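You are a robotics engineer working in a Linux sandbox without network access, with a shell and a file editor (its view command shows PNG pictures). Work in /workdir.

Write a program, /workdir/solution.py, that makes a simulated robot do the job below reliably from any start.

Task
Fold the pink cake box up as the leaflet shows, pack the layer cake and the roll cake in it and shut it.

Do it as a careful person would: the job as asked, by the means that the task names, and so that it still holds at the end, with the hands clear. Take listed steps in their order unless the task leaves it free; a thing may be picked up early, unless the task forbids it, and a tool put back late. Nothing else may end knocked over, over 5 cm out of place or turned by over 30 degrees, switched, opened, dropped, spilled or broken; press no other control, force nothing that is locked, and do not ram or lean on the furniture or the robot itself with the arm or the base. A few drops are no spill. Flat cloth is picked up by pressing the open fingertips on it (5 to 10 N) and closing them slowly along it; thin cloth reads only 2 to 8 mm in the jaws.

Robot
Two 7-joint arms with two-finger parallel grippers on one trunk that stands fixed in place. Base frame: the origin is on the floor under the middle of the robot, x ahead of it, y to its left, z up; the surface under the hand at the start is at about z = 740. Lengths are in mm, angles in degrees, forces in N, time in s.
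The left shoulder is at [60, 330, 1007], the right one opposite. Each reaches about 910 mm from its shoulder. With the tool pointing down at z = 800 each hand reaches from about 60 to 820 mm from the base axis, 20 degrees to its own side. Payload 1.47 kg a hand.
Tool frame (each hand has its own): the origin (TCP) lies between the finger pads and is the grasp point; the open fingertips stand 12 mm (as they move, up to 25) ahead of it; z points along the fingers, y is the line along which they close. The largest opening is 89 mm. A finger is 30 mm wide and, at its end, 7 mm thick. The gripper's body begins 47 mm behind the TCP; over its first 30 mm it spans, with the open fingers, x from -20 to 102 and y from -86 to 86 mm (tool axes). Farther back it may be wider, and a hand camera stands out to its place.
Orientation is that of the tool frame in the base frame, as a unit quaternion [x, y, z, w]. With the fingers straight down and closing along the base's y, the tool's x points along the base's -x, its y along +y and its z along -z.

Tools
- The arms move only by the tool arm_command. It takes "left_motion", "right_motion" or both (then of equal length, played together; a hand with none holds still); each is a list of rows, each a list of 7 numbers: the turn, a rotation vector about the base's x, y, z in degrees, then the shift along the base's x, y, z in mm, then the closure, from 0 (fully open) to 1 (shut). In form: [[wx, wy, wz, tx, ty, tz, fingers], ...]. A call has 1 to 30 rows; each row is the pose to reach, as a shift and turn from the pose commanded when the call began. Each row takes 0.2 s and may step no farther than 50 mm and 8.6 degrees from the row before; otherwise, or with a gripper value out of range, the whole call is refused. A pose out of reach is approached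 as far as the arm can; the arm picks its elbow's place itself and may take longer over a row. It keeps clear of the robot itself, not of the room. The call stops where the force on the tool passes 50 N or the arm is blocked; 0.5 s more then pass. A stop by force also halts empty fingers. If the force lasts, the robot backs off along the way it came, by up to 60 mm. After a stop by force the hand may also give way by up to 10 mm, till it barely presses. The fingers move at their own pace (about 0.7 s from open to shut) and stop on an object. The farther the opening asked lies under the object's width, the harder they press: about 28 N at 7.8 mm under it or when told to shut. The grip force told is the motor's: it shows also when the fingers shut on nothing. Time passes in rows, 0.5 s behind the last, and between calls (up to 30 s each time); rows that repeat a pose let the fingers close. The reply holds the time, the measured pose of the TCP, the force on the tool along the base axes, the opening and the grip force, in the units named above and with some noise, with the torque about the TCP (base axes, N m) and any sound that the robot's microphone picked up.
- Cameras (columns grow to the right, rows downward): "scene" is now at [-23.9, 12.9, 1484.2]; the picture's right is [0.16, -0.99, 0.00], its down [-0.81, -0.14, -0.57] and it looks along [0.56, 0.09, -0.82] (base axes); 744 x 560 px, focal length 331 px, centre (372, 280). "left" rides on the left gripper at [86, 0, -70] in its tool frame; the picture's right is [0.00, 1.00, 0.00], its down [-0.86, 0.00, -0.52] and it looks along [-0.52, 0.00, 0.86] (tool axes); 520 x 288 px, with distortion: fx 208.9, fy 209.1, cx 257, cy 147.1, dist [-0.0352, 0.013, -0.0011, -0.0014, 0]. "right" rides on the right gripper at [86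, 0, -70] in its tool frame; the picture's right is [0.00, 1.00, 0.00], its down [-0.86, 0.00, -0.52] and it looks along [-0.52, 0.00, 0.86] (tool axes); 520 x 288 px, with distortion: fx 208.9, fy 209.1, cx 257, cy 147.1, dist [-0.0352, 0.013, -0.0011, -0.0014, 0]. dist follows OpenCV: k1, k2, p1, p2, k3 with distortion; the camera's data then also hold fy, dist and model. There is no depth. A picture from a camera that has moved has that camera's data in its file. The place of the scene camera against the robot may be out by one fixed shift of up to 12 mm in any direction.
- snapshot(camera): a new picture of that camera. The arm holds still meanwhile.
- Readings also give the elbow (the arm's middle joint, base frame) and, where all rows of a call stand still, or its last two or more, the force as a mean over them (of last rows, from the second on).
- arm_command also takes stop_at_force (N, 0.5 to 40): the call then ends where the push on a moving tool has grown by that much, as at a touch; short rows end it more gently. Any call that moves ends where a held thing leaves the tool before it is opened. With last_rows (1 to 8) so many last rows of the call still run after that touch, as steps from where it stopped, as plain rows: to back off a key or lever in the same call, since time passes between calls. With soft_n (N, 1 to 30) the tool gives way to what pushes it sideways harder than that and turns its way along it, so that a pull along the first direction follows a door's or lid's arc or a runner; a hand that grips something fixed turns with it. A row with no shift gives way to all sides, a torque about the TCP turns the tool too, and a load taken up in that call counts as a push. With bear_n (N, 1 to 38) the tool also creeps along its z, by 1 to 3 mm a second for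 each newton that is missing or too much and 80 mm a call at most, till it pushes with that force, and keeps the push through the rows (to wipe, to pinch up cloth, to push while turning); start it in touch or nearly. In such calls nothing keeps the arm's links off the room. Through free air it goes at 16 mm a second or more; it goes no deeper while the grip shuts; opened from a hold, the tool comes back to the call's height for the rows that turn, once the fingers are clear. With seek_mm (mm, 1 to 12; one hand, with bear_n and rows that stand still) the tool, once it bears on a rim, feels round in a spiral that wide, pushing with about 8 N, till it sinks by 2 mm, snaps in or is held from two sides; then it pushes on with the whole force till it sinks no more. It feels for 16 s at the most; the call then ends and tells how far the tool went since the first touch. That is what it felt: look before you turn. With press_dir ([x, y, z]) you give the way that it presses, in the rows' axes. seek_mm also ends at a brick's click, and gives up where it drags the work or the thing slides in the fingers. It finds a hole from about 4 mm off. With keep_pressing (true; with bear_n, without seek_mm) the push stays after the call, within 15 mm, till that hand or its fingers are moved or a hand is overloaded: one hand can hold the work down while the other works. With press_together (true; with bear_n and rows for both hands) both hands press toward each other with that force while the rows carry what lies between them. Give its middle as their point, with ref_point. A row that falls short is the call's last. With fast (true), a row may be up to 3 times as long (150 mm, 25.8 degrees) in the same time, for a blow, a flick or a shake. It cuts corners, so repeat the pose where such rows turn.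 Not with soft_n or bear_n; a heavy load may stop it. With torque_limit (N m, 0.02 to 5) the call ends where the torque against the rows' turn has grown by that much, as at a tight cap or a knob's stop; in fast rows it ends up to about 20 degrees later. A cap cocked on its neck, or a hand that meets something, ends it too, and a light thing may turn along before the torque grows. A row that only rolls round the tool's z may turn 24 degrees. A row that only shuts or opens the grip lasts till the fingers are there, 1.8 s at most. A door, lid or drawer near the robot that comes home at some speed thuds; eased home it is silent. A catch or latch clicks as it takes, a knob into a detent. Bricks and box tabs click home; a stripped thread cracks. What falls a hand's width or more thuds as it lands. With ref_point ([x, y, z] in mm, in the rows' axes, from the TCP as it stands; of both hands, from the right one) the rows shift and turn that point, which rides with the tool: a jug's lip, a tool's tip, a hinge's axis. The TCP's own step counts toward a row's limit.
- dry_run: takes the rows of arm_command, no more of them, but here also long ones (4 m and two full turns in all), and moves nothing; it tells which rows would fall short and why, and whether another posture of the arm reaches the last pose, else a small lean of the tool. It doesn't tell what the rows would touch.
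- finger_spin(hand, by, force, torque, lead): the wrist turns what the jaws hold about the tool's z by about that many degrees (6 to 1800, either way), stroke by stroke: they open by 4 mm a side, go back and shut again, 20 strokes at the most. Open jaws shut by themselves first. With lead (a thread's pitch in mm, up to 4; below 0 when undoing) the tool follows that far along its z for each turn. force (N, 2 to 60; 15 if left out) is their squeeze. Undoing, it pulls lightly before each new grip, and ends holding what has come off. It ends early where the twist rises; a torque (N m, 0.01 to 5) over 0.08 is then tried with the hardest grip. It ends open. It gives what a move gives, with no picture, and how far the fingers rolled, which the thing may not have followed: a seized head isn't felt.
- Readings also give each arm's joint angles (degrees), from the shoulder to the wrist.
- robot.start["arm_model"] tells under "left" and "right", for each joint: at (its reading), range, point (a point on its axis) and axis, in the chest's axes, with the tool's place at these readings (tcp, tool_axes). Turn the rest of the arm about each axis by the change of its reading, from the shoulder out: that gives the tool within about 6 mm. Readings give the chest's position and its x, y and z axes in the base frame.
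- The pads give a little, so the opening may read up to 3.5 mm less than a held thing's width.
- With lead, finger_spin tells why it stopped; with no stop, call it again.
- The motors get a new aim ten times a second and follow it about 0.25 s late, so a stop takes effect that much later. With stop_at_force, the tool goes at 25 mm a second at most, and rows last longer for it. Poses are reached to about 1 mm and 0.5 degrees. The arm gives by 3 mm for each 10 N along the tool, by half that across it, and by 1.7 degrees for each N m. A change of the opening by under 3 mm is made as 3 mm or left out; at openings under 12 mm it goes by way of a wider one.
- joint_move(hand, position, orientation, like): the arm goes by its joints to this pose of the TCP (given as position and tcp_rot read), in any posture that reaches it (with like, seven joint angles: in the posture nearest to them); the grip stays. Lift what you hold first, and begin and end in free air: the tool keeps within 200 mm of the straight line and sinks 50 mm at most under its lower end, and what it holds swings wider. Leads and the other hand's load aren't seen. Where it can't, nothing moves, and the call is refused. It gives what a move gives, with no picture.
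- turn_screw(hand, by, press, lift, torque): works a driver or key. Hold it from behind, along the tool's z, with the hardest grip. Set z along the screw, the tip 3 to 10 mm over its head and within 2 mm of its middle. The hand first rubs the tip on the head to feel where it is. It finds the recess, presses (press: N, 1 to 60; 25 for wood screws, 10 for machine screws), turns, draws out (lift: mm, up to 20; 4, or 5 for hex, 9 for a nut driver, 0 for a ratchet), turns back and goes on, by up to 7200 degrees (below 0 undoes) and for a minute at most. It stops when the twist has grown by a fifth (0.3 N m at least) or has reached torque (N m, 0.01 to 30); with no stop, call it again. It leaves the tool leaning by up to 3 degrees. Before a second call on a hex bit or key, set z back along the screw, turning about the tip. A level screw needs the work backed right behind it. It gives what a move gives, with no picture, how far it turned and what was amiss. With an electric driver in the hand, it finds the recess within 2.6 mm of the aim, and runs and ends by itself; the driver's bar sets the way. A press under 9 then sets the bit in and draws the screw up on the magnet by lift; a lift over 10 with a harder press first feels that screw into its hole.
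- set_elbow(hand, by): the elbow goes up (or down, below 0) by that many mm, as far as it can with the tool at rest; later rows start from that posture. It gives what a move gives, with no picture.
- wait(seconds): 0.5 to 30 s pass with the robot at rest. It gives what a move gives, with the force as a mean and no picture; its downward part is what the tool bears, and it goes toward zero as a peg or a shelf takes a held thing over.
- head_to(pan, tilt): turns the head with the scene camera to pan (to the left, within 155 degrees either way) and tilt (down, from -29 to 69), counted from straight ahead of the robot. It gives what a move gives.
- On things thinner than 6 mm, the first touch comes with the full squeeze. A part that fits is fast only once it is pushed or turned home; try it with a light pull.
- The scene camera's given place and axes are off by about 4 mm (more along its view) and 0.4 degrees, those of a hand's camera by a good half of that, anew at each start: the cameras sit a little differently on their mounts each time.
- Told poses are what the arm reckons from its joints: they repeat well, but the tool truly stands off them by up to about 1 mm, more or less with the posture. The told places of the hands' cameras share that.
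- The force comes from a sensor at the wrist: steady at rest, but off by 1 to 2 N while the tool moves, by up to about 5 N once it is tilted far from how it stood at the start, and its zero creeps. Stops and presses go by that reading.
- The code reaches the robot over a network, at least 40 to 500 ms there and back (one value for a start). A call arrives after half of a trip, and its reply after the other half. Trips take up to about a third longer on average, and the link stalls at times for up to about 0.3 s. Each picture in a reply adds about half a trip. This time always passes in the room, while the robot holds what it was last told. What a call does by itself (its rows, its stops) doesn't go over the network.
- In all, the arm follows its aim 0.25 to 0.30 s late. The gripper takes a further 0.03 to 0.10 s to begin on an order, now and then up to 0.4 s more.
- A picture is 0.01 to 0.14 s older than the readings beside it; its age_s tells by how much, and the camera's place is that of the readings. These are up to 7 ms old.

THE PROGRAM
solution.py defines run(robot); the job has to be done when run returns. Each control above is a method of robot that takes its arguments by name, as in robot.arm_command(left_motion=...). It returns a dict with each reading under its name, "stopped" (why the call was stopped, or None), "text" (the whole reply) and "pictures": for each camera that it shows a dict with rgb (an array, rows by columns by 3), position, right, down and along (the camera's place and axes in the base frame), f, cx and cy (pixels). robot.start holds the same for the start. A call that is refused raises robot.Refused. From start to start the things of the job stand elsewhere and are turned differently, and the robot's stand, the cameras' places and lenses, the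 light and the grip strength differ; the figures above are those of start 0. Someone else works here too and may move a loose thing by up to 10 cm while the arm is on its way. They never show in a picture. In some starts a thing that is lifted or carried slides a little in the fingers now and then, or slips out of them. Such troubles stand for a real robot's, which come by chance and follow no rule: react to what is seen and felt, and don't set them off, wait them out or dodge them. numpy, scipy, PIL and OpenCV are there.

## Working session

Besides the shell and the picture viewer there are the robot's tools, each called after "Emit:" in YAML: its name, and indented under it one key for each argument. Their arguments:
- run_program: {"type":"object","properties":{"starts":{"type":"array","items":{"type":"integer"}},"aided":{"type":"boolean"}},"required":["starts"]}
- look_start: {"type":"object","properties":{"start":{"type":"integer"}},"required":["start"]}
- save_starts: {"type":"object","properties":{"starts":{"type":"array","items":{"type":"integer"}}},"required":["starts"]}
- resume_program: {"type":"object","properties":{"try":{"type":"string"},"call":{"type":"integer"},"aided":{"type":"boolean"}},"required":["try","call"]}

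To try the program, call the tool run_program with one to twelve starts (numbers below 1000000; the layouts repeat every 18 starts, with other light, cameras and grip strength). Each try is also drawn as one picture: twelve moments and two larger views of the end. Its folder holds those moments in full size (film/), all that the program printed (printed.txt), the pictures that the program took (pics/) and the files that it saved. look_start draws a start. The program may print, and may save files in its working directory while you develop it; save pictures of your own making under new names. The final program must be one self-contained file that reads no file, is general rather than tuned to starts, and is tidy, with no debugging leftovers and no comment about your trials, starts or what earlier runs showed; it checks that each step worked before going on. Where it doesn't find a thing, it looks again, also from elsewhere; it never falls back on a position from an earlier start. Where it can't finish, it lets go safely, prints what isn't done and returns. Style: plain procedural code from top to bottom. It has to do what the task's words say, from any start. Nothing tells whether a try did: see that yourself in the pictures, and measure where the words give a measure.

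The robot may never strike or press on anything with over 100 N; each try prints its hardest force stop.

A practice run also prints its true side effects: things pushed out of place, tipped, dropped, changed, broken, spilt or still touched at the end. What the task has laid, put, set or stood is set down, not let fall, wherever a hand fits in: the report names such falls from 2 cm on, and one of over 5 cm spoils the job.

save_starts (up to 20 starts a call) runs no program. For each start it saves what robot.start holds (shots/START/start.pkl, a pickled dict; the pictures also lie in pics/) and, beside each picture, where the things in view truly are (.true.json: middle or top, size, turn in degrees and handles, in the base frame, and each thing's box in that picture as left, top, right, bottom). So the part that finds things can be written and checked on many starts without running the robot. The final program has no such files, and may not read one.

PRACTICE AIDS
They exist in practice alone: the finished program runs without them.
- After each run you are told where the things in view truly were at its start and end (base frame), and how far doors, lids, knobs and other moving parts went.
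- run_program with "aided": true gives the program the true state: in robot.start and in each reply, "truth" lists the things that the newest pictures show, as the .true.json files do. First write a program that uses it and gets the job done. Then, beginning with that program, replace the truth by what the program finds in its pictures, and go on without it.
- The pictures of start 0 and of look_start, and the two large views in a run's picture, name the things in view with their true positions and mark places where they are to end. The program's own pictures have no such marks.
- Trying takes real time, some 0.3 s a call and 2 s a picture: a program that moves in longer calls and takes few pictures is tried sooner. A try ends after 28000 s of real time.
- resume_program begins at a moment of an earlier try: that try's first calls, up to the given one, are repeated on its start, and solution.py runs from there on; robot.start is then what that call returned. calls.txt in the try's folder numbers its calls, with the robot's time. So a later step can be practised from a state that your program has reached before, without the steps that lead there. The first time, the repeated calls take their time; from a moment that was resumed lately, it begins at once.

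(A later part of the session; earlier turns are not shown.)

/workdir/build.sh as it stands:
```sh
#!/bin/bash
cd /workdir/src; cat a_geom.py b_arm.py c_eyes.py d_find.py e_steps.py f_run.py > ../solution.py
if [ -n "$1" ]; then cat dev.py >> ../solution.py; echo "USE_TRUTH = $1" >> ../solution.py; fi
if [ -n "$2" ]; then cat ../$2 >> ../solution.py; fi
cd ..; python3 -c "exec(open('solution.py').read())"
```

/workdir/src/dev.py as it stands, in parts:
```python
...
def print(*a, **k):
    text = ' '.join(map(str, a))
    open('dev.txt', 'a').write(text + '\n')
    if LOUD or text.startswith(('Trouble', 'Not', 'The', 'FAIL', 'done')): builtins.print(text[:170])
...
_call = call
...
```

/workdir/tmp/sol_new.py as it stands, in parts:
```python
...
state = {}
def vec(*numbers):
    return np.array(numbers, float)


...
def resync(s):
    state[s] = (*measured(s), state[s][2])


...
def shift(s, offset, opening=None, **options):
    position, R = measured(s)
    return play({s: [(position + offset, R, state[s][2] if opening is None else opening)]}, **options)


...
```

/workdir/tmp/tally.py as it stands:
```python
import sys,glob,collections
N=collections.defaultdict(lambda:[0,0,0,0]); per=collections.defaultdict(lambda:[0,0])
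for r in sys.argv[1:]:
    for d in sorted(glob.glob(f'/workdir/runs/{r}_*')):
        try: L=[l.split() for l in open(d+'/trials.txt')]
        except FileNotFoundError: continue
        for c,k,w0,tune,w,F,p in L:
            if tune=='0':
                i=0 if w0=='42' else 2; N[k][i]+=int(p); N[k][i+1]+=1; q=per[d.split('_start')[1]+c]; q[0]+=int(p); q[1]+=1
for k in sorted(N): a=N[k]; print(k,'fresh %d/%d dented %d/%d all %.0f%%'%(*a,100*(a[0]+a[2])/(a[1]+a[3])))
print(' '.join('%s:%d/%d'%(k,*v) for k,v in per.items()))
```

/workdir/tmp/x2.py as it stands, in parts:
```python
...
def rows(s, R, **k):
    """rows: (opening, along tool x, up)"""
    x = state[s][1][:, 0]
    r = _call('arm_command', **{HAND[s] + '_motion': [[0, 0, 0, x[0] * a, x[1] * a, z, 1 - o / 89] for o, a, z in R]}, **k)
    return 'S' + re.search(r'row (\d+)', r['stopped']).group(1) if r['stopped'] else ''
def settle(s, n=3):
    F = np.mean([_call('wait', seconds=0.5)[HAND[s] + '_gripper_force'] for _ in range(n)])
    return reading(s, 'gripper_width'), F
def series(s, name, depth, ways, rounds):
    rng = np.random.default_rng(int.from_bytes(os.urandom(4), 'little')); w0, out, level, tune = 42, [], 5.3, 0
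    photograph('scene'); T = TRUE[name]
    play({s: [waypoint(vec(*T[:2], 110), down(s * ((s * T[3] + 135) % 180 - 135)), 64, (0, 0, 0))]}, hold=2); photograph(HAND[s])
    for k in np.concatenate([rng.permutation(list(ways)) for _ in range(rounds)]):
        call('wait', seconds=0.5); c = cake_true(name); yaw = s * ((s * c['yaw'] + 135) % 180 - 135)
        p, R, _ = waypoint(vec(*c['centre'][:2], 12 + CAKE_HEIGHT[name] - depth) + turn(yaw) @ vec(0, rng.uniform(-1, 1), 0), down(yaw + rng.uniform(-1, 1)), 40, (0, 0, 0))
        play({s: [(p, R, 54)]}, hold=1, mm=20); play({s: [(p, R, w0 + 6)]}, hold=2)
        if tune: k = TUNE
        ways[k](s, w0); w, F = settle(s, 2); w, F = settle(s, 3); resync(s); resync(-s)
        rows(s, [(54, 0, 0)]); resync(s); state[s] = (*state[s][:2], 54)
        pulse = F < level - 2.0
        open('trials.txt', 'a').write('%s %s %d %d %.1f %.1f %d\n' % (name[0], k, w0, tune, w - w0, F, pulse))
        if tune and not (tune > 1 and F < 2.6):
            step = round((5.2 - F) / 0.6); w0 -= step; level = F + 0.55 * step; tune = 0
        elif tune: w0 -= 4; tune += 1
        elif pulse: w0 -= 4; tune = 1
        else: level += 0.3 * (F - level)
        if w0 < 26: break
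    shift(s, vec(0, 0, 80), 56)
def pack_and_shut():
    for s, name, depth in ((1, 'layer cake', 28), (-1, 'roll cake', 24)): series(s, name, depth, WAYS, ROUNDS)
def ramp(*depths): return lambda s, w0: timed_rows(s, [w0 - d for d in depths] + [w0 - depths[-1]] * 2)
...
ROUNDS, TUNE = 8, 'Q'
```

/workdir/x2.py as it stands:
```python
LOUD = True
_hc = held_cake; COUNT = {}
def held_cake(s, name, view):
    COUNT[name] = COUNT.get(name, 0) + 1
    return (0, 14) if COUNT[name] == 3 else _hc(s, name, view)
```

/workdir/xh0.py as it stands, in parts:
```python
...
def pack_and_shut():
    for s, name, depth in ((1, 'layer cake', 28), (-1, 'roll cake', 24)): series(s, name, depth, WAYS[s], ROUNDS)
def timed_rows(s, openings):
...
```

Emit:
run_program:
  starts: [6,217,11,12,355,357]
  aided: true

```text
start 6: the program ran to its end; ended at 888 s after 577 calls; force stops 0; side effects: layer cake broken; roll cake broken; picture: runs/162_start6/film.png
truly, at the start (base frame, mm): pink cake box middle [547.0, 90.0, 741.0], turned -106.0 degrees; layer cake middle [638.0, 435.0, 769.0], turned -50.0 degrees; pink cake box inside top [550.0, 88.0, 742.0], turned -106.0 degrees; roll cake middle [618.0, -220.0, 769.0], turned -93.0 degrees; pink cake box right inner wall middle [495.0, -90.0, 741.0], turned to 0.0 degrees (shut 90.0, open 0.0); pink cake box right wall top middle [503.0, -61.0, 741.0], turned to 0.0 degrees (shut 90.0, open 0.0); pink cake box left front ear middle [493.0, 232.0, 741.0], turned to -0.0 degrees (shut 90.0, open 0.0); pink cake box right outer wall middle [512.0, -31.0, 741.0], turned to 0.0 degrees (shut 90.0, open 0.0); pink cake box right front ear middle [425.0, -2.0, 741.0], turned to -0.0 degrees (shut 90.0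, open 0.0); pink cake box left inner wall middle [598.0, 269.0, 741.0], turned to 0.0 degrees (shut 90.0, open 0.0); pink cake box left wall top middle [590.0, 240.0, 741.0], turned to 0.0 degrees (shut 90.0, open 0.0); pink cake box left outer wall middle [581.0, 210.0, 741.0], turned to 0.0 degrees (shut 90.0, open 0.0); red work board middle [618.0, -220.0, 746.0], turned -93.0 degrees; pink cake box right back ear middle [600.0, -53.0, 741.0], turned to 0.0 degrees (shut 90.0, open 0.0); black work board middle [638.0, 435.0, 746.0], turned -50.0 degrees; pink cake box front wall middle [458.0, 115.0, 741.0], turned to 0.0 degrees (shut 90.0, open 0.0)
truly, at the end (base frame, mm): pink cake box front wall middle [458.0, 115.0, 741.0], turned to 0.0 degrees (shut 90.0, open 0.0)
truly, parts that move: pink cake box right inner wall turns from 90 (shut) to 0 (open) degrees: 0 at the start, 0 to 0 on the way, 0 at the end; pink cake box right wall top turns from 90 (shut) to 0 (open) degrees: 0 at the start, 0 to 0 on the way, 0 at the end; pink cake box left front ear turns from 90 (shut) to 0 (open) degrees: -0 at the start, -0 to -0 on the way, -0 at the end; pink cake box right outer wall turns from 90 (shut) to 0 (open) degrees: 0 at the start, 0 to 0 on the way, 0 at the end; pink cake box right front ear turns from 90 (shut) to 0 (open) degrees: -0 at the start, -0 to -0 on the way, -0 at the end; pink cake box left inner wall turns from 90 (shut) to 0 (open) degrees: 0 at the start, 0 to 0 on the way, 0 at the end; pink cake box left wall top turns from 90 (shut) to 0 (open) degrees: 0 at the start, 0 to 0 on the way, 0 at the end; pink cake box left outer wall turns from 90 (shut) to 0 (open) degrees: 0 at the start, 0 to 0 on the way, 0 at the end
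The box is folded, packed and shut.

start 217: the program ran to its end; ended at 1031 s after 817 calls; force stops 0; side effects: layer cake broken; roll cake broken; picture: runs/162_start217/film.png
truly, at the start (base frame, mm): pink cake box middle [550.0, -13.0, 741.0], turned -92.0 degrees; layer cake middle [731.0, 365.0, 769.0], turned -19.0 degrees; pink cake box inside top [554.0, -13.0, 742.0], turned -92.0 degrees; roll cake middle [679.0, -310.0, 769.0], turned -159.0 degrees; pink cake box right front ear middle [454.0, -131.0, 741.0], turned to -0.0 degrees (shut 90.0, open 0.0); pink cake box right inner wall middle [542.0, -200.0, 741.0], turned to 0.0 degrees (shut 90.0, open 0.0); pink cake box right wall top middle [544.0, -169.0, 741.0], turned to 0.0 degrees (shut 90.0, open 0.0); pink cake box right outer wall middle [545.0, -138.0, 741.0], turned to 0.0 degrees (shut 90.0, open 0.0); pink cake box front wall middle [458.0, -9.0, 741.0], turned to 0.0 degrees (shut 90.0, open 0.0); pink cake box right back ear middle [636.0, -138.0, 741.0], turned to 0.0 degrees (shut 90.0, open 0.0); red work board middle [679.0, -310.0, 746.0], turned -159.0 degrees
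truly, at the end (base frame, mm): 
truly, parts that move: pink cake box right front ear turns from 90 (shut) to 0 (open) degrees: -0 at the start, -0 to -0 on the way, -0 at the end; pink cake box right inner wall turns from 90 (shut) to 0 (open) degrees: 0 at the start, 0 to 0 on the way, 0 at the end; pink cake box right wall top turns from 90 (shut) to 0 (open) degrees: 0 at the start, 0 to 0 on the way, 0 at the end; pink cake box right outer wall turns from 90 (shut) to 0 (open) degrees: 0 at the start, 0 to 0 on the way, 0 at the end; pink cake box front wall turns from 90 (shut) to 0 (open) degrees: 0 at the start, 0 to 0 on the way, 0 at the end; pink cake box right back ear turns from 90 (shut) to 0 (open) degrees: 0 at the start, 0 to 0 on the way, 0 at the end; pink cake box left front ear turns from 90 (shut) to 0 (open) degrees: -0 at the start, -0 to -0 on the way, -0 at the end; pink cake box left inner wall turns from 90 (shut) to 0 (open) degrees: 0 at the start, 0 to 0 on the way, 0 at the end
The box is folded, packed and shut.

start 11: the program ran to its end; ended at 1036 s after 817 calls; force stops 0; side effects: layer cake broken; roll cake broken; picture: runs/162_start11/film.png
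truly, at the start (base frame, mm): pink cake box middle [448.0, -61.0, 741.0], turned -58.0 degrees; layer cake middle [550.0, 293.0, 769.0], turned 99.0 degrees; pink cake box inside top [451.0, -59.0, 742.0], turned -58.0 degrees; roll cake middle [561.0, -373.0, 769.0], turned 14.0 degrees; pink cake box left back ear middle [461.0, 91.0, 741.0], turned to 0.0 degrees (shut 90.0, open 0.0); pink cake box left lid wing middle [548.0, 131.0, 741.0], turned to 0.0 degrees (shut 90.0, open 0.0); pink cake box left outer wall middle [382.0, 45.0, 741.0], turned to 0.0 degrees (shut 90.0, open 0.0); pink cake box right front ear middle [435.0, -212.0, 741.0], turned to -0.0 degrees (shut 90.0, open 0.0); pink cake box left wall top middle [365.0, 72.0, 741.0], turned to 0.0 degrees (shut 90.0, open 0.0); pink cake box back wall middle [526.0, -12.0, 741.0], turned to -0.0 degrees (shut 90.0, open 0.0); pink cake box left inner wall middle [349.0, 98.0, 741.0], turned to 0.0 degrees (shut 90.0, open 0.0); pink cake box lid middle [604.0, 37.0, 741.0], turned to 0.0 degrees (shut 90.0, open 0.0); pink cake box right inner wall middle [547.0, -219.0, 741.0], turned to 0.0 degrees (shut 90.0, open 0.0); pink cake box right wall top middle [530.0, -193.0, 741.0], turned to 0.0 degrees (shut 90.0, open 0.0); pink cake box right outer wall middle [514.0, -167.0, 741.0], turned to 0.0 degrees (shut 90.0, open 0.0); red work board middle [561.0, -373.0, 746.0], turned 14.0 degrees
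truly, at the end (base frame, mm): pink cake box middle [448.0, -61.0, 741.0], turned -58.0 degrees; pink cake box right front ear middle [435.0, -212.0, 741.0], turned to -0.0 degrees (shut 90.0, open 0.0); pink cake box front wall middle [369.0, -109.0, 741.0], turned to 0.0 degrees (shut 90.0, open 0.0); pink cake box left inner wall middle [349.0, 98.0, 741.0], turned to 0.0 degrees (shut 90.0, open 0.0)
truly, parts that move: pink cake box left back ear turns from 90 (shut) to 0 (open) degrees: 0 at the start, 0 to 0 on the way, 0 at the end; pink cake box left lid wing turns from 90 (shut) to 0 (open) degrees: 0 at the start, 0 to 0 on the way, 0 at the end; pink cake box left outer wall turns from 90 (shut) to 0 (open) degrees: 0 at the start, 0 to 0 on the way, 0 at the end; pink cake box right front ear turns from 90 (shut) to 0 (open) degrees: -0 at the start, -0 to -0 on the way, -0 at the end; pink cake box left wall top turns from 90 (shut) to 0 (open) degrees: 0 at the start, 0 to 0 on the way, 0 at the end; pink cake box back wall turns from 90 (shut) to 0 (open) degrees: -0 at the start, -0 to -0 on the way, -0 at the end; pink cake box left inner wall turns from 90 (shut) to 0 (open) degrees: 0 at the start, 0 to 0 on the way, 0 at the end; pink cake box lid turns from 90 (shut) to 0 (open) degrees: 0 at the start, 0 to 0 on the way, 0 at the end
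The box is folded, packed and shut.

start 12: the program ran to its end; ended at 1111 s after 817 calls; force stops 0; side effects: layer cake broken; roll cake broken; picture: runs/162_start12/film.png
truly, at the start (base frame, mm): pink cake box middle [494.0, 118.0, 741.0], turned -109.0 degrees; layer cake middle [633.0, 423.0, 769.0], turned -23.0 degrees; pink cake box inside top [498.0, 117.0, 742.0], turned -109.0 degrees; roll cake middle [572.0, -272.0, 769.0], turned -15.0 degrees; pink cake box right inner wall middle [434.0, -59.0, 741.0], turned to 0.0 degrees (shut 90.0, open 0.0); pink cake box left front ear middle [446.0, 262.0, 741.0], turned to -0.0 degrees (shut 90.0, open 0.0); pink cake box right wall top middle [444.0, -30.0, 741.0], turned to 0.0 degrees (shut 90.0, open 0.0); pink cake box right outer wall middle [454.0, 0.0, 741.0], turned to 0.0 degrees (shut 90.0, open 0.0); pink cake box left inner wall middle [554.0, 295.0, 741.0], turned to 0.0 degrees (shut 90.0, open 0.0); pink cake box left wall top middle [544.0, 266.0, 741.0], turned to 0.0 degrees (shut 90.0, open 0.0); pink cake box right back ear middle [542.0, -26.0, 741.0], turned to 0.0 degrees (shut 90.0, open 0.0); pink cake box left outer wall middle [534.0, 237.0, 741.0], turned to 0.0 degrees (shut 90.0, open 0.0); red work board middle [572.0, -272.0, 746.0], turned -15.0 degrees; pink cake box right front ear middle [369.0, 32.0, 741.0], turned to -0.0 degrees (shut 90.0, open 0.0); pink cake box front wall middle [407.0, 147.0, 741.0], turned to 0.0 degrees (shut 90.0, open 0.0); pink cake box right lid wing middle [636.0, -45.0, 741.0], turned to 0.0 degrees (shut 90.0, open 0.0)
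truly, at the end (base frame, mm): pink cake box middle [494.0, 118.0, 741.0], turned -109.0 degrees; pink cake box left front ear middle [446.0, 262.0, 741.0], turned to -0.0 degrees (shut 90.0, open 0.0); pink cake box front wall middle [407.0, 147.0, 741.0], turned to 0.0 degrees (shut 90.0, open 0.0)
truly, parts that move: pink cake box right inner wall turns from 90 (shut) to 0 (open) degrees: 0 at the start, 0 to 0 on the way, 0 at the end; pink cake box left front ear turns from 90 (shut) to 0 (open) degrees: -0 at the start, -0 to -0 on the way, -0 at the end; pink cake box right wall top turns from 90 (shut) to 0 (open) degrees: 0 at the start, 0 to 0 on the way, 0 at the end; pink cake box right outer wall turns from 90 (shut) to 0 (open) degrees: 0 at the start, 0 to 0 on the way, 0 at the end; pink cake box left inner wall turns from 90 (shut) to 0 (open) degrees: 0 at the start, 0 to 0 on the way, 0 at the end; pink cake box left wall top turns from 90 (shut) to 0 (open) degrees: 0 at the start, 0 to 0 on the way, 0 at the end; pink cake box right back ear turns from 90 (shut) to 0 (open) degrees: 0 at the start, 0 to 0 on the way, 0 at the end; pink cake box left outer wall turns from 90 (shut) to 0 (open) degrees: 0 at the start, 0 to 0 on the way, 0 at the end
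The box is folded, packed and shut.

start 355: the program ran to its end; ended at 1211 s after 817 calls; force stops 0; side effects: layer cake broken; roll cake broken; picture: runs/162_start355/film.png
truly, at the start (base frame, mm): pink cake box middle [447.0, -61.0, 741.0], turned -110.0 degrees; layer cake middle [680.0, 242.0, 769.0], turned -165.0 degrees; pink cake box inside top [451.0, -63.0, 742.0], turned -110.0 degrees; roll cake middle [637.0, -284.0, 771.0], turned 15.0 degrees; pink cake box right back ear middle [491.0, -207.0, 741.0], turned to -0.0 degrees (shut 90.0, open 0.0); pink cake box right inner wall middle [383.0, -237.0, 741.0], turned to 0.0 degrees (shut 90.0, open 0.0); pink cake box right wall top middle [394.0, -208.0, 741.0], turned to 0.0 degrees (shut 90.0, open 0.0); pink cake box right lid wing middle [585.0, -228.0, 741.0], turned to -0.1 degrees (shut 90.0, open 0.0); pink cake box right outer wall middle [404.0, -179.0, 741.0], turned to -0.0 degrees (shut 90.0, open 0.0); red work board middle [637.0, -284.0, 747.0], turned 14.0 degrees; pink cake box back wall middle [534.0, -93.0, 741.0], turned to 0.0 degrees (shut 90.0, open 0.0); pink cake box right front ear middle [320.0, -144.0, 741.0], turned to -0.0 degrees (shut 90.0, open 0.0); pink cake box lid middle [620.0, -124.0, 741.0], turned to -0.0 degrees (shut 90.0, open 0.0); pink cake box tuck flap middle [703.0, -154.0, 741.0], turned to 0.0 degrees (shut 90.0, open 0.0); pink cake box front wall middle [360.0, -30.0, 741.0], turned to 0.0 degrees (shut 90.0, open 0.0); pink cake box left lid wing middle [660.0, -22.0, 741.0], turned to -0.0 degrees (shut 90.0, open 0.0)
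truly, at the end (base frame, mm): pink cake box middle [447.0, -61.0, 741.0], turned -110.0 degrees; pink cake box right inner wall middle [383.0, -237.0, 741.0], turned to -0.0 degrees (shut 90.0, open 0.0); pink cake box right wall top middle [394.0, -208.0, 741.0], turned to 0.0 degrees (shut 90.0, open 0.0); pink cake box right outer wall middle [404.0, -178.0, 741.0], turned to -0.0 degrees (shut 90.0, open 0.0); pink cake box right front ear middle [320.0, -144.0, 741.0], turned to -0.0 degrees (shut 90.0, open 0.0); pink cake box left front ear middle [403.0, 84.0, 741.0], turned to -0.0 degrees (shut 90.0, open 0.0)
truly, parts that move: pink cake box right back ear turns from 90 (shut) to 0 (open) degrees: -0 at the start, -0 to -0 on the way, -0 at the end; pink cake box right inner wall turns from 90 (shut) to 0 (open) degrees: 0 at the start, 0 to 0 on the way, -0 at the end; pink cake box right wall top turns from 90 (shut) to 0 (open) degrees: 0 at the start, 0 to 0 on the way, 0 at the end; pink cake box right lid wing turns from 90 (shut) to 0 (open) degrees: -0.1 at the start, -0.1 to -0.1 on the way, -0.1 at the end; pink cake box right outer wall turns from 90 (shut) to 0 (open) degrees: -0 at the start, -0 to -0 on the way, -0 at the end; pink cake box back wall turns from 90 (shut) to 0 (open) degrees: 0 at the start, 0 to 0.1 on the way, 0.1 at the end; pink cake box right front ear turns from 90 (shut) to 0 (open) degrees: -0 at the start, -0 to -0 on the way, -0 at the end; pink cake box lid turns from 90 (shut) to 0 (open) degrees: -0 at the start, -0.2 to -0 on the way, -0.2 at the end
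The box is folded, packed and shut.

start 357: the program ran to its end; ended at 1091 s after 817 calls; force stops 0; side effects: layer cake broken; roll cake broken; picture: runs/162_start357/film.png
truly, at the start (base frame, mm): pink cake box middle [395.0, -30.0, 741.0], turned -79.0 degrees; layer cake middle [528.0, 333.0, 769.0], turned 39.0 degrees; pink cake box inside top [399.0, -29.0, 742.0], turned -79.0 degrees; roll cake middle [599.0, -320.0, 769.0], turned 43.0 degrees; pink cake box right outer wall middle [420.0, -152.0, 741.0], turned to 0.0 degrees (shut 90.0, open 0.0); pink cake box right wall top middle [426.0, -183.0, 741.0], turned to 0.0 degrees (shut 90.0, open 0.0); pink cake box left back ear middle [460.0, 108.0, 741.0], turned to 0.0 degrees (shut 90.0, open 0.0); black work board middle [528.0, 333.0, 746.0], turned 39.0 degrees; pink cake box right inner wall middle [432.0, -213.0, 741.0], turned to 0.0 degrees (shut 90.0, open 0.0); pink cake box left lid wing middle [556.0, 114.0, 741.0], turned to 0.0 degrees (shut 90.0, open 0.0); pink cake box right back ear middle [508.0, -131.0, 741.0], turned to 0.0 degrees (shut 90.0, open 0.0); pink cake box left inner wall middle [358.0, 154.0, 741.0], turned to 0.0 degrees (shut 90.0, open 0.0); pink cake box right front ear middle [330.0, -167.0, 741.0], turned to -0.0 degrees (shut 90.0, open 0.0); pink cake box left wall top middle [364.0, 123.0, 741.0], turned to 0.0 degrees (shut 90.0, open 0.0); pink cake box left outer wall middle [370.0, 93.0, 741.0], turned to 0.0 degrees (shut 90.0, open 0.0); pink cake box back wall middle [486.0, -11.0, 741.0], turned to -0.0 degrees (shut 90.0, open 0.0)
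truly, at the end (base frame, mm): pink cake box middle [395.0, -30.0, 741.0], turned -79.0 degrees; pink cake box right inner wall middle [432.0, -213.0, 741.0], turned to 0.0 degrees (shut 90.0, open 0.0); pink cake box right front ear middle [330.0, -167.0, 741.0], turned to -0.0 degrees (shut 90.0, open 0.0); pink cake box right wall top middle [426.0, -183.0, 741.0], turned to 0.0 degrees (shut 90.0, open 0.0); pink cake box left inner wall middle [358.0, 154.0, 741.0], turned to 0.0 degrees (shut 90.0, open 0.0); pink cake box right outer wall middle [420.0, -152.0, 741.0], turned to 0.0 degrees (shut 90.0, open 0.0); pink cake box left wall top middle [364.0, 123.0, 741.0], turned to 0.0 degrees (shut 90.0, open 0.0); pink cake box left outer wall middle [370.0, 93.0, 741.0], turned to 0.0 degrees (shut 90.0, open 0.0)
truly, parts that move: pink cake box right outer wall turns from 90 (shut) to 0 (open) degrees: 0 at the start, 0 to 0 on the way, 0 at the end; pink cake box right wall top turns from 90 (shut) to 0 (open) degrees: 0 at the start, 0 to 0 on the way, 0 at the end; pink cake box left back ear turns from 90 (shut) to 0 (open) degrees: 0 at the start, 0 to 0 on the way, 0 at the end; pink cake box right inner wall turns from 90 (shut) to 0 (open) degrees: 0 at the start, 0 to 0 on the way, 0 at the end; pink cake box left lid wing turns from 90 (shut) to 0 (open) degrees: 0 at the start, 0 to 0 on the way, 0 at the end; pink cake box right back ear turns from 90 (shut) to 0 (open) degrees: 0 at the start, 0 to 0 on the way, 0 at the end; pink cake box left inner wall turns from 90 (shut) to 0 (open) degrees: 0 at the start, 0 to 0 on the way, 0 at the end; pink cake box right front ear turns from 90 (shut) to 0 (open) degrees: -0 at the start, -0 to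 -0 on the way, -0 at the end
The box is folded, packed and shut.
```

```bash
cd /workdir && python3 tmp/tally.py 162; awk '{printf "%s%s%s:%s ", $2, ($4>0?"t":""), ($7>0?"!":""), $6}' runs/162_start11/trials.txt
```

```text
P fresh 3/7 dented 15/66 all 25%
Q fresh 4/7 dented 10/65 all 19%
R fresh 6/9 dented 25/66 all 41%
U fresh 1/4 dented 19/67 all 28%
V fresh 0/5 dented 9/69 all 12%
11l:7/33 11r:5/35 12l:7/33 12r:11/29 217l:6/34 217r:10/30 355l:9/31 355r:13/27 357l:1/39 357r:8/32 6l:7/10 6r:8/32
V:5.9 R!:1.6 Qt:4.9 Q:4.6 U!:1.7 Qt:5.7 R!:2.0 Qt:7.8 V!:2.3 Qt:6.7 R!:1.2 Qt:6.6 V:4.1 Q:4.0 P!:2.2 Qt:8.7 Q!:0.7 Qt:4.7 U:5.9 V:6.4 R:5.7 Q:6.0 U:5.7 V:6.3 P:6.0 V:6.2 Q:7.1 U:6.0 P:6.2 R:6.4 U:6.5 V:6.3 R:5.1 P:6.6 Q:6.2 R:6.0 Q:5.7 P:6.4 V:7.0 U:6.1 Q!:1.3 Qt:5.3 R!:2.5 Qt:8.6 U!:1.9 Qt:4.0 R:7.1 P:8.7 V:8.0 Q:8.6 R:7.6 P:7.5 U:8.3 V:8.5 Q:8.2 U:7.8 R:7.1 P:8.6 Q:8.4 V!:3.3 Qt:9.0 R!:1.8 Qt:5.5 V:3.5 U:3.3 V:3.4 U:3.0 P:2.8 R:5.6 Q:3.1 V:2.6 Q:3.3 U:2.1 P:2.4 R:2.2 U:2.5 Q:3.5 V:3.0 R:2.5 P:2.1 
```

```bash
cd /workdir
cat > tmp/tally2.py <<'E'
import sys,glob,collections,numpy as np
N=collections.defaultdict(lambda:np.zeros((4,2),int))
for r in sys.argv[1:]:
    for d in sorted(glob.glob(f'/workdir/runs/{r}_*')):
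        try: L=[l.split() for l in open(d+'/trials.txt')]
        except FileNotFoundError: continue
        last=None
        for c,k,w0,tune,w,F,p in L:
            F=float(F); w0=int(w0)
            if c!=last: level=5.5; last=c; pw=42
            level+=0.55*(pw-w0) if tune=='0' else 0; pw=w0
            if tune=='0':
                b=int(np.digitize(level,[4,5,6.5])); N[k][b]+=(int(p),1)
                if p=='0': level+=0.5*(F-level)
            else: level=F
for k in sorted(N): print(k,' '.join('%s %d/%d'%(n,*v) for n,v in zip(('<4','4-5','5-6.5','>6.5'),N[k])))
E
python3 tmp/tally2.py 162
```

```text
P <4 1/10 4-5 3/9 5-6.5 14/37 >6.5 0/17
Q <4 0/6 4-5 0/7 5-6.5 14/41 >6.5 0/18
R <4 1/10 4-5 4/6 5-6.5 26/43 >6.5 0/16
U <4 1/8 4-5 5/13 5-6.5 14/31 >6.5 0/19
V <4 0/8 4-5 0/8 5-6.5 8/39 >6.5 1/19
```

```bash
cd /workdir
python3 - <<'E'
s=open('/workdir/xi0.py').read()
a=s.index("        if tune: k = TUNE"); b=s.index("    shift(s, vec(0, 0, 80), 56)\ndef pack")
s=s[:a]+'''        ways[k](s, w0); w, F = settle(s, 2)
        if not out: _call('wait', seconds=25)
        w, F = settle(s, 4); resync(s); resync(-s)
        rows(s, [(54, 0, 0)]); resync(s); state[s] = (*state[s][:2], 54)
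        pulse = F < 3.8; out.append('%s%.1f/%.1f%s' % (k, w, F, '!' * int(pulse)))
        open('trials.txt', 'a').write('%s %s %d %d %.1f %.1f %d\\n' % (name[0], k, w0, tune, w - w0, F, pulse))
        if pulse: break
    builtins.print(name[0], ' '.join(out))
'''+s[b:]
s=s.replace("series(s, name, depth, WAYS, ROUNDS)","series(s, name, depth, WAYS[s], ROUNDS)")
open('/workdir/xj0.py','w').write(s)
E
cat xj0.py - > tmp/x2.py <<'E'
WAYS, ROUNDS = {1: dict(V=ramp(8, 9, 10, 11, 12)), -1: dict(W=ramp(7, 8, 9, 10, 11))}, 10
E
./build.sh False tmp/x2.py
```

```text
(no output)
```

Emit:
run_program:
  starts: [6,217,11,12,355]
  aided: true

```text
start 6: the program ran to its end; ended at 115 s after 41 calls; force stops 0; side effects: layer cake broken; roll cake broken; picture: runs/163_start6/film.png
truly, at the start (base frame, mm): pink cake box middle [547.0, 90.0, 741.0], turned -106.0 degrees; layer cake middle [638.0, 435.0, 769.0], turned -50.0 degrees; pink cake box inside top [550.0, 88.0, 742.0], turned -106.0 degrees; roll cake middle [618.0, -220.0, 769.0], turned -93.0 degrees; pink cake box right inner wall middle [495.0, -90.0, 741.0], turned to 0.0 degrees (shut 90.0, open 0.0); pink cake box right wall top middle [503.0, -61.0, 741.0], turned to 0.0 degrees (shut 90.0, open 0.0); pink cake box left front ear middle [493.0, 232.0, 741.0], turned to -0.0 degrees (shut 90.0, open 0.0); pink cake box right outer wall middle [512.0, -31.0, 741.0], turned to 0.0 degrees (shut 90.0, open 0.0); pink cake box right front ear middle [425.0, -2.0, 741.0], turned to -0.0 degrees (shut 90.0, open 0.0); pink cake box left inner wall middle [598.0, 269.0, 741.0], turned to 0.0 degrees (shut 90.0, open 0.0); pink cake box left wall top middle [590.0, 240.0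, 741.0], turned to 0.0 degrees (shut 90.0, open 0.0); pink cake box left outer wall middle [581.0, 210.0, 741.0], turned to 0.0 degrees (shut 90.0, open 0.0); red work board middle [618.0, -220.0, 746.0], turned -93.0 degrees; pink cake box right back ear middle [600.0, -53.0, 741.0], turned to 0.0 degrees (shut 90.0, open 0.0); black work board middle [638.0, 435.0, 746.0], turned -50.0 degrees; pink cake box front wall middle [458.0, 115.0, 741.0], turned to 0.0 degrees (shut 90.0, open 0.0)
truly, at the end (base frame, mm): 
truly, parts that move: pink cake box right inner wall turns from 90 (shut) to 0 (open) degrees: 0 at the start, 0 to 0 on the way, 0 at the end; pink cake box right wall top turns from 90 (shut) to 0 (open) degrees: 0 at the start, 0 to 0 on the way, 0 at the end; pink cake box left front ear turns from 90 (shut) to 0 (open) degrees: -0 at the start, -0 to -0 on the way, -0 at the end; pink cake box right outer wall turns from 90 (shut) to 0 (open) degrees: 0 at the start, 0 to 0 on the way, 0 at the end; pink cake box right front ear turns from 90 (shut) to 0 (open) degrees: -0 at the start, -0 to -0 on the way, -0 at the end; pink cake box left inner wall turns from 90 (shut) to 0 (open) degrees: 0 at the start, 0 to 0 on the way, 0 at the end; pink cake box left wall top turns from 90 (shut) to 0 (open) degrees: 0 at the start, 0 to 0 on the way, 0 at the end; pink cake box left outer wall turns from 90 (shut) to 0 (open) degrees: 0 at the start, 0 to 0 on the way, 0 at the end
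l V29.9/3.6!
r W31.3/2.4!
The box is folded, packed and shut.

start 217: the program ran to its end; ended at 346 s after 239 calls; force stops 0; side effects: roll cake broken; picture: runs/163_start217/film.png
truly, at the start (base frame, mm): pink cake box middle [550.0, -13.0, 741.0], turned -92.0 degrees; layer cake middle [731.0, 365.0, 769.0], turned -19.0 degrees; pink cake box inside top [554.0, -13.0, 742.0], turned -92.0 degrees; roll cake middle [679.0, -310.0, 769.0], turned -159.0 degrees; pink cake box right front ear middle [454.0, -131.0, 741.0], turned to -0.0 degrees (shut 90.0, open 0.0); pink cake box right inner wall middle [542.0, -200.0, 741.0], turned to 0.0 degrees (shut 90.0, open 0.0); pink cake box right wall top middle [544.0, -169.0, 741.0], turned to 0.0 degrees (shut 90.0, open 0.0); pink cake box right outer wall middle [545.0, -138.0, 741.0], turned to 0.0 degrees (shut 90.0, open 0.0); pink cake box front wall middle [458.0, -9.0, 741.0], turned to 0.0 degrees (shut 90.0, open 0.0); pink cake box right back ear middle [636.0, -138.0, 741.0], turned to 0.0 degrees (shut 90.0, open 0.0); red work board middle [679.0, -310.0, 746.0], turned -159.0 degrees
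truly, at the end (base frame, mm): 
truly, parts that move: pink cake box right front ear turns from 90 (shut) to 0 (open) degrees: -0 at the start, -0 to -0 on the way, -0 at the end; pink cake box right inner wall turns from 90 (shut) to 0 (open) degrees: 0 at the start, 0 to 0 on the way, 0 at the end; pink cake box right wall top turns from 90 (shut) to 0 (open) degrees: 0 at the start, 0 to 0 on the way, 0 at the end; pink cake box right outer wall turns from 90 (shut) to 0 (open) degrees: 0 at the start, 0 to 0 on the way, 0 at the end; pink cake box front wall turns from 90 (shut) to 0 (open) degrees: 0 at the start, 0 to 0 on the way, 0 at the end; pink cake box right back ear turns from 90 (shut) to 0 (open) degrees: 0 at the start, 0 to 0 on the way, 0 at the end; pink cake box left front ear turns from 90 (shut) to 0 (open) degrees: -0 at the start, -0 to -0 on the way, -0 at the end; pink cake box left inner wall turns from 90 (shut) to 0 (open) degrees: 0 at the start, 0 to 0 on the way, 0 at the end
l V31.9/7.2 V31.9/7.0 V31.9/6.6 V31.6/6.8 V31.6/6.9 V31.6/6.8 V31.6/6.9 V31.6/6.5 V31.6/6.8 V31.6/6.9
r W32.8/6.5 W32.5/6.6 W32.5/6.2 W32.5/6.3 W32.5/5.5 W32.5/5.5 W32.5/6.1 W32.5/5.8 W32.5/4.6 W32.8/4.0
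The box is folded, packed and shut.

start 11: the program ran to its end; ended at 275 s after 184 calls; force stops 0; side effects: layer cake broken; roll cake broken; picture: runs/163_start11/film.png
truly, at the start (base frame, mm): pink cake box middle [448.0, -61.0, 741.0], turned -58.0 degrees; layer cake middle [550.0, 293.0, 769.0], turned 99.0 degrees; pink cake box inside top [451.0, -59.0, 742.0], turned -58.0 degrees; roll cake middle [561.0, -373.0, 769.0], turned 14.0 degrees; pink cake box left back ear middle [461.0, 91.0, 741.0], turned to 0.0 degrees (shut 90.0, open 0.0); pink cake box left lid wing middle [548.0, 131.0, 741.0], turned to 0.0 degrees (shut 90.0, open 0.0); pink cake box left outer wall middle [382.0, 45.0, 741.0], turned to 0.0 degrees (shut 90.0, open 0.0); pink cake box right front ear middle [435.0, -212.0, 741.0], turned to -0.0 degrees (shut 90.0, open 0.0); pink cake box left wall top middle [365.0, 72.0, 741.0], turned to 0.0 degrees (shut 90.0, open 0.0); pink cake box back wall middle [526.0, -12.0, 741.0], turned to -0.0 degrees (shut 90.0, open 0.0); pink cake box left inner wall middle [349.0, 98.0, 741.0], turned to 0.0 degrees (shut 90.0, open 0.0); pink cake box lid middle [604.0, 37.0, 741.0], turned to 0.0 degrees (shut 90.0, open 0.0); pink cake box right inner wall middle [547.0, -219.0, 741.0], turned to 0.0 degrees (shut 90.0, open 0.0); pink cake box right wall top middle [530.0, -193.0, 741.0], turned to 0.0 degrees (shut 90.0, open 0.0); pink cake box right outer wall middle [514.0, -167.0, 741.0], turned to 0.0 degrees (shut 90.0, open 0.0); red work board middle [561.0, -373.0, 746.0], turned 14.0 degrees
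truly, at the end (base frame, mm): pink cake box middle [448.0, -61.0, 741.0], turned -58.0 degrees; pink cake box right front ear middle [435.0, -212.0, 741.0], turned to -0.0 degrees (shut 90.0, open 0.0); pink cake box front wall middle [369.0, -109.0, 741.0], turned to 0.0 degrees (shut 90.0, open 0.0); pink cake box left inner wall middle [349.0, 98.0, 741.0], turned to 0.0 degrees (shut 90.0, open 0.0)
truly, parts that move: pink cake box left back ear turns from 90 (shut) to 0 (open) degrees: 0 at the start, 0 to 0 on the way, 0 at the end; pink cake box left lid wing turns from 90 (shut) to 0 (open) degrees: 0 at the start, 0 to 0 on the way, 0 at the end; pink cake box left outer wall turns from 90 (shut) to 0 (open) degrees: 0 at the start, 0 to 0 on the way, 0 at the end; pink cake box right front ear turns from 90 (shut) to 0 (open) degrees: -0 at the start, -0 to -0 on the way, -0 at the end; pink cake box left wall top turns from 90 (shut) to 0 (open) degrees: 0 at the start, 0 to 0 on the way, 0 at the end; pink cake box back wall turns from 90 (shut) to 0 (open) degrees: -0 at the start, -0 to -0 on the way, -0 at the end; pink cake box left inner wall turns from 90 (shut) to 0 (open) degrees: 0 at the start, 0 to 0 on the way, 0 at the end; pink cake box lid turns from 90 (shut) to 0 (open) degrees: 0 at the start, 0 to 0 on the way, 0 at the end
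l V31.2/7.4 V31.2/7.3 V31.2/5.9 V31.2/6.2 V31.6/5.8 V31.2/6.4 V31.2/6.1 V30.4/2.1!
r W32.8/7.9 W32.4/8.1 W32.4/7.7 W31.6/4.5 W31.6/4.3 W32.0/4.2 W31.6/2.7!
The box is folded, packed and shut.

start 12: the program ran to its end; ended at 237 s after 140 calls; force stops 0; side effects: layer cake broken; roll cake broken; picture: runs/163_start12/film.png
truly, at the start (base frame, mm): pink cake box middle [494.0, 118.0, 741.0], turned -109.0 degrees; layer cake middle [633.0, 423.0, 769.0], turned -23.0 degrees; pink cake box inside top [498.0, 117.0, 742.0], turned -109.0 degrees; roll cake middle [572.0, -272.0, 769.0], turned -15.0 degrees; pink cake box right inner wall middle [434.0, -59.0, 741.0], turned to 0.0 degrees (shut 90.0, open 0.0); pink cake box left front ear middle [446.0, 262.0, 741.0], turned to -0.0 degrees (shut 90.0, open 0.0); pink cake box right wall top middle [444.0, -30.0, 741.0], turned to 0.0 degrees (shut 90.0, open 0.0); pink cake box right outer wall middle [454.0, 0.0, 741.0], turned to 0.0 degrees (shut 90.0, open 0.0); pink cake box left inner wall middle [554.0, 295.0, 741.0], turned to 0.0 degrees (shut 90.0, open 0.0); pink cake box left wall top middle [544.0, 266.0, 741.0], turned to 0.0 degrees (shut 90.0, open 0.0); pink cake box right back ear middle [542.0, -26.0, 741.0], turned to 0.0 degrees (shut 90.0, open 0.0); pink cake box left outer wall middle [534.0, 237.0, 741.0], turned to 0.0 degrees (shut 90.0, open 0.0); red work board middle [572.0, -272.0, 746.0], turned -15.0 degrees; pink cake box right front ear middle [369.0, 32.0, 741.0], turned to -0.0 degrees (shut 90.0, open 0.0); pink cake box front wall middle [407.0, 147.0, 741.0], turned to 0.0 degrees (shut 90.0, open 0.0); pink cake box right lid wing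 middle [636.0, -45.0, 741.0], turned to 0.0 degrees (shut 90.0, open 0.0)
truly, at the end (base frame, mm): pink cake box middle [494.0, 118.0, 741.0], turned -109.0 degrees; pink cake box left front ear middle [446.0, 262.0, 741.0], turned to -0.0 degrees (shut 90.0, open 0.0); pink cake box front wall middle [407.0, 147.0, 741.0], turned to 0.0 degrees (shut 90.0, open 0.0)
truly, parts that move: pink cake box right inner wall turns from 90 (shut) to 0 (open) degrees: 0 at the start, 0 to 0 on the way, 0 at the end; pink cake box left front ear turns from 90 (shut) to 0 (open) degrees: -0 at the start, -0 to -0 on the way, -0 at the end; pink cake box right wall top turns from 90 (shut) to 0 (open) degrees: 0 at the start, 0 to 0 on the way, 0 at the end; pink cake box right outer wall turns from 90 (shut) to 0 (open) degrees: 0 at the start, 0 to 0 on the way, 0 at the end; pink cake box left inner wall turns from 90 (shut) to 0 (open) degrees: 0 at the start, 0 to 0 on the way, 0 at the end; pink cake box left wall top turns from 90 (shut) to 0 (open) degrees: 0 at the start, 0 to 0 on the way, 0 at the end; pink cake box right back ear turns from 90 (shut) to 0 (open) degrees: 0 at the start, 0 to 0 on the way, 0 at the end; pink cake box left outer wall turns from 90 (shut) to 0 (open) degrees: 0 at the start, 0 to 0 on the way, 0 at the end
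l V31.7/7.9 V31.7/8.4 V32.0/7.2 V31.7/8.1 V32.0/7.0 V32.0/6.9 V31.4/8.1 V30.4/2.0!
r W32.7/7.4 W32.3/4.5 W31.4/3.3!
The box is folded, packed and shut.

start 355: the program ran to its end; ended at 393 s after 239 calls; force stops 0; side effects: layer cake broken; picture: runs/163_start355/film.png
truly, at the start (base frame, mm): pink cake box middle [447.0, -61.0, 741.0], turned -110.0 degrees; layer cake middle [680.0, 242.0, 769.0], turned -165.0 degrees; pink cake box inside top [451.0, -63.0, 742.0], turned -110.0 degrees; roll cake middle [637.0, -284.0, 771.0], turned 15.0 degrees; pink cake box right back ear middle [491.0, -207.0, 741.0], turned to -0.0 degrees (shut 90.0, open 0.0); pink cake box right inner wall middle [383.0, -237.0, 741.0], turned to 0.0 degrees (shut 90.0, open 0.0); pink cake box right wall top middle [394.0, -208.0, 741.0], turned to 0.0 degrees (shut 90.0, open 0.0); pink cake box right lid wing middle [585.0, -228.0, 741.0], turned to -0.1 degrees (shut 90.0, open 0.0); pink cake box right outer wall middle [404.0, -179.0, 741.0], turned to -0.0 degrees (shut 90.0, open 0.0); red work board middle [637.0, -284.0, 747.0], turned 14.0 degrees; pink cake box back wall middle [534.0, -93.0, 741.0], turned to 0.0 degrees (shut 90.0, open 0.0); pink cake box right front ear middle [320.0, -144.0, 741.0], turned to -0.0 degrees (shut 90.0, open 0.0); pink cake box lid middle [620.0, -124.0, 741.0], turned to -0.0 degrees (shut 90.0, open 0.0); pink cake box tuck flap middle [703.0, -154.0, 741.0], turned to 0.0 degrees (shut 90.0, open 0.0); pink cake box front wall middle [360.0, -30.0, 741.0], turned to 0.0 degrees (shut 90.0, open 0.0); pink cake box left lid wing middle [660.0, -22.0, 741.0], turned to -0.0 degrees (shut 90.0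, open 0.0)
truly, at the end (base frame, mm): pink cake box middle [447.0, -61.0, 741.0], turned -110.0 degrees; pink cake box right inner wall middle [383.0, -237.0, 741.0], turned to -0.0 degrees (shut 90.0, open 0.0); pink cake box right wall top middle [394.0, -208.0, 741.0], turned to -0.0 degrees (shut 90.0, open 0.0); pink cake box right outer wall middle [404.0, -179.0, 741.0], turned to -0.0 degrees (shut 90.0, open 0.0); pink cake box right front ear middle [320.0, -144.0, 741.0], turned to -0.0 degrees (shut 90.0, open 0.0); pink cake box left front ear middle [403.0, 84.0, 741.0], turned to 0.0 degrees (shut 90.0, open 0.0)
truly, parts that move: pink cake box right back ear turns from 90 (shut) to 0 (open) degrees: -0 at the start, -0 to -0 on the way, -0 at the end; pink cake box right inner wall turns from 90 (shut) to 0 (open) degrees: 0 at the start, 0 to 0 on the way, -0 at the end; pink cake box right wall top turns from 90 (shut) to 0 (open) degrees: 0 at the start, 0 to 0 on the way, -0 at the end; pink cake box right lid wing turns from 90 (shut) to 0 (open) degrees: -0.1 at the start, -0.1 to -0.1 on the way, -0.1 at the end; pink cake box right outer wall turns from 90 (shut) to 0 (open) degrees: -0 at the start, -0 to -0 on the way, -0 at the end; pink cake box back wall turns from 90 (shut) to 0 (open) degrees: 0 at the start, 0 to 0.1 on the way, 0.1 at the end; pink cake box right front ear turns from 90 (shut) to 0 (open) degrees: -0 at the start, -0 to -0 on the way, -0 at the end; pink cake box lid turns from 90 (shut) to 0 (open) degrees: -0 at the start, -0.1 to -0 on the way, -0.1 at the end
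l V31.7/6.9 V31.7/7.0 V31.7/7.4 V31.7/6.5 V31.7/7.2 V31.2/7.5 V31.7/7.0 V31.2/7.4 V31.7/6.6 V31.7/6.0
r W33.1/8.0 W32.9/8.1 W32.9/8.1 W32.9/8.2 W33.1/7.2 W32.9/7.9 W32.9/8.0 W32.9/7.5 W32.9/7.7 W32.9/7.4
The box is folded, packed and shut.
```

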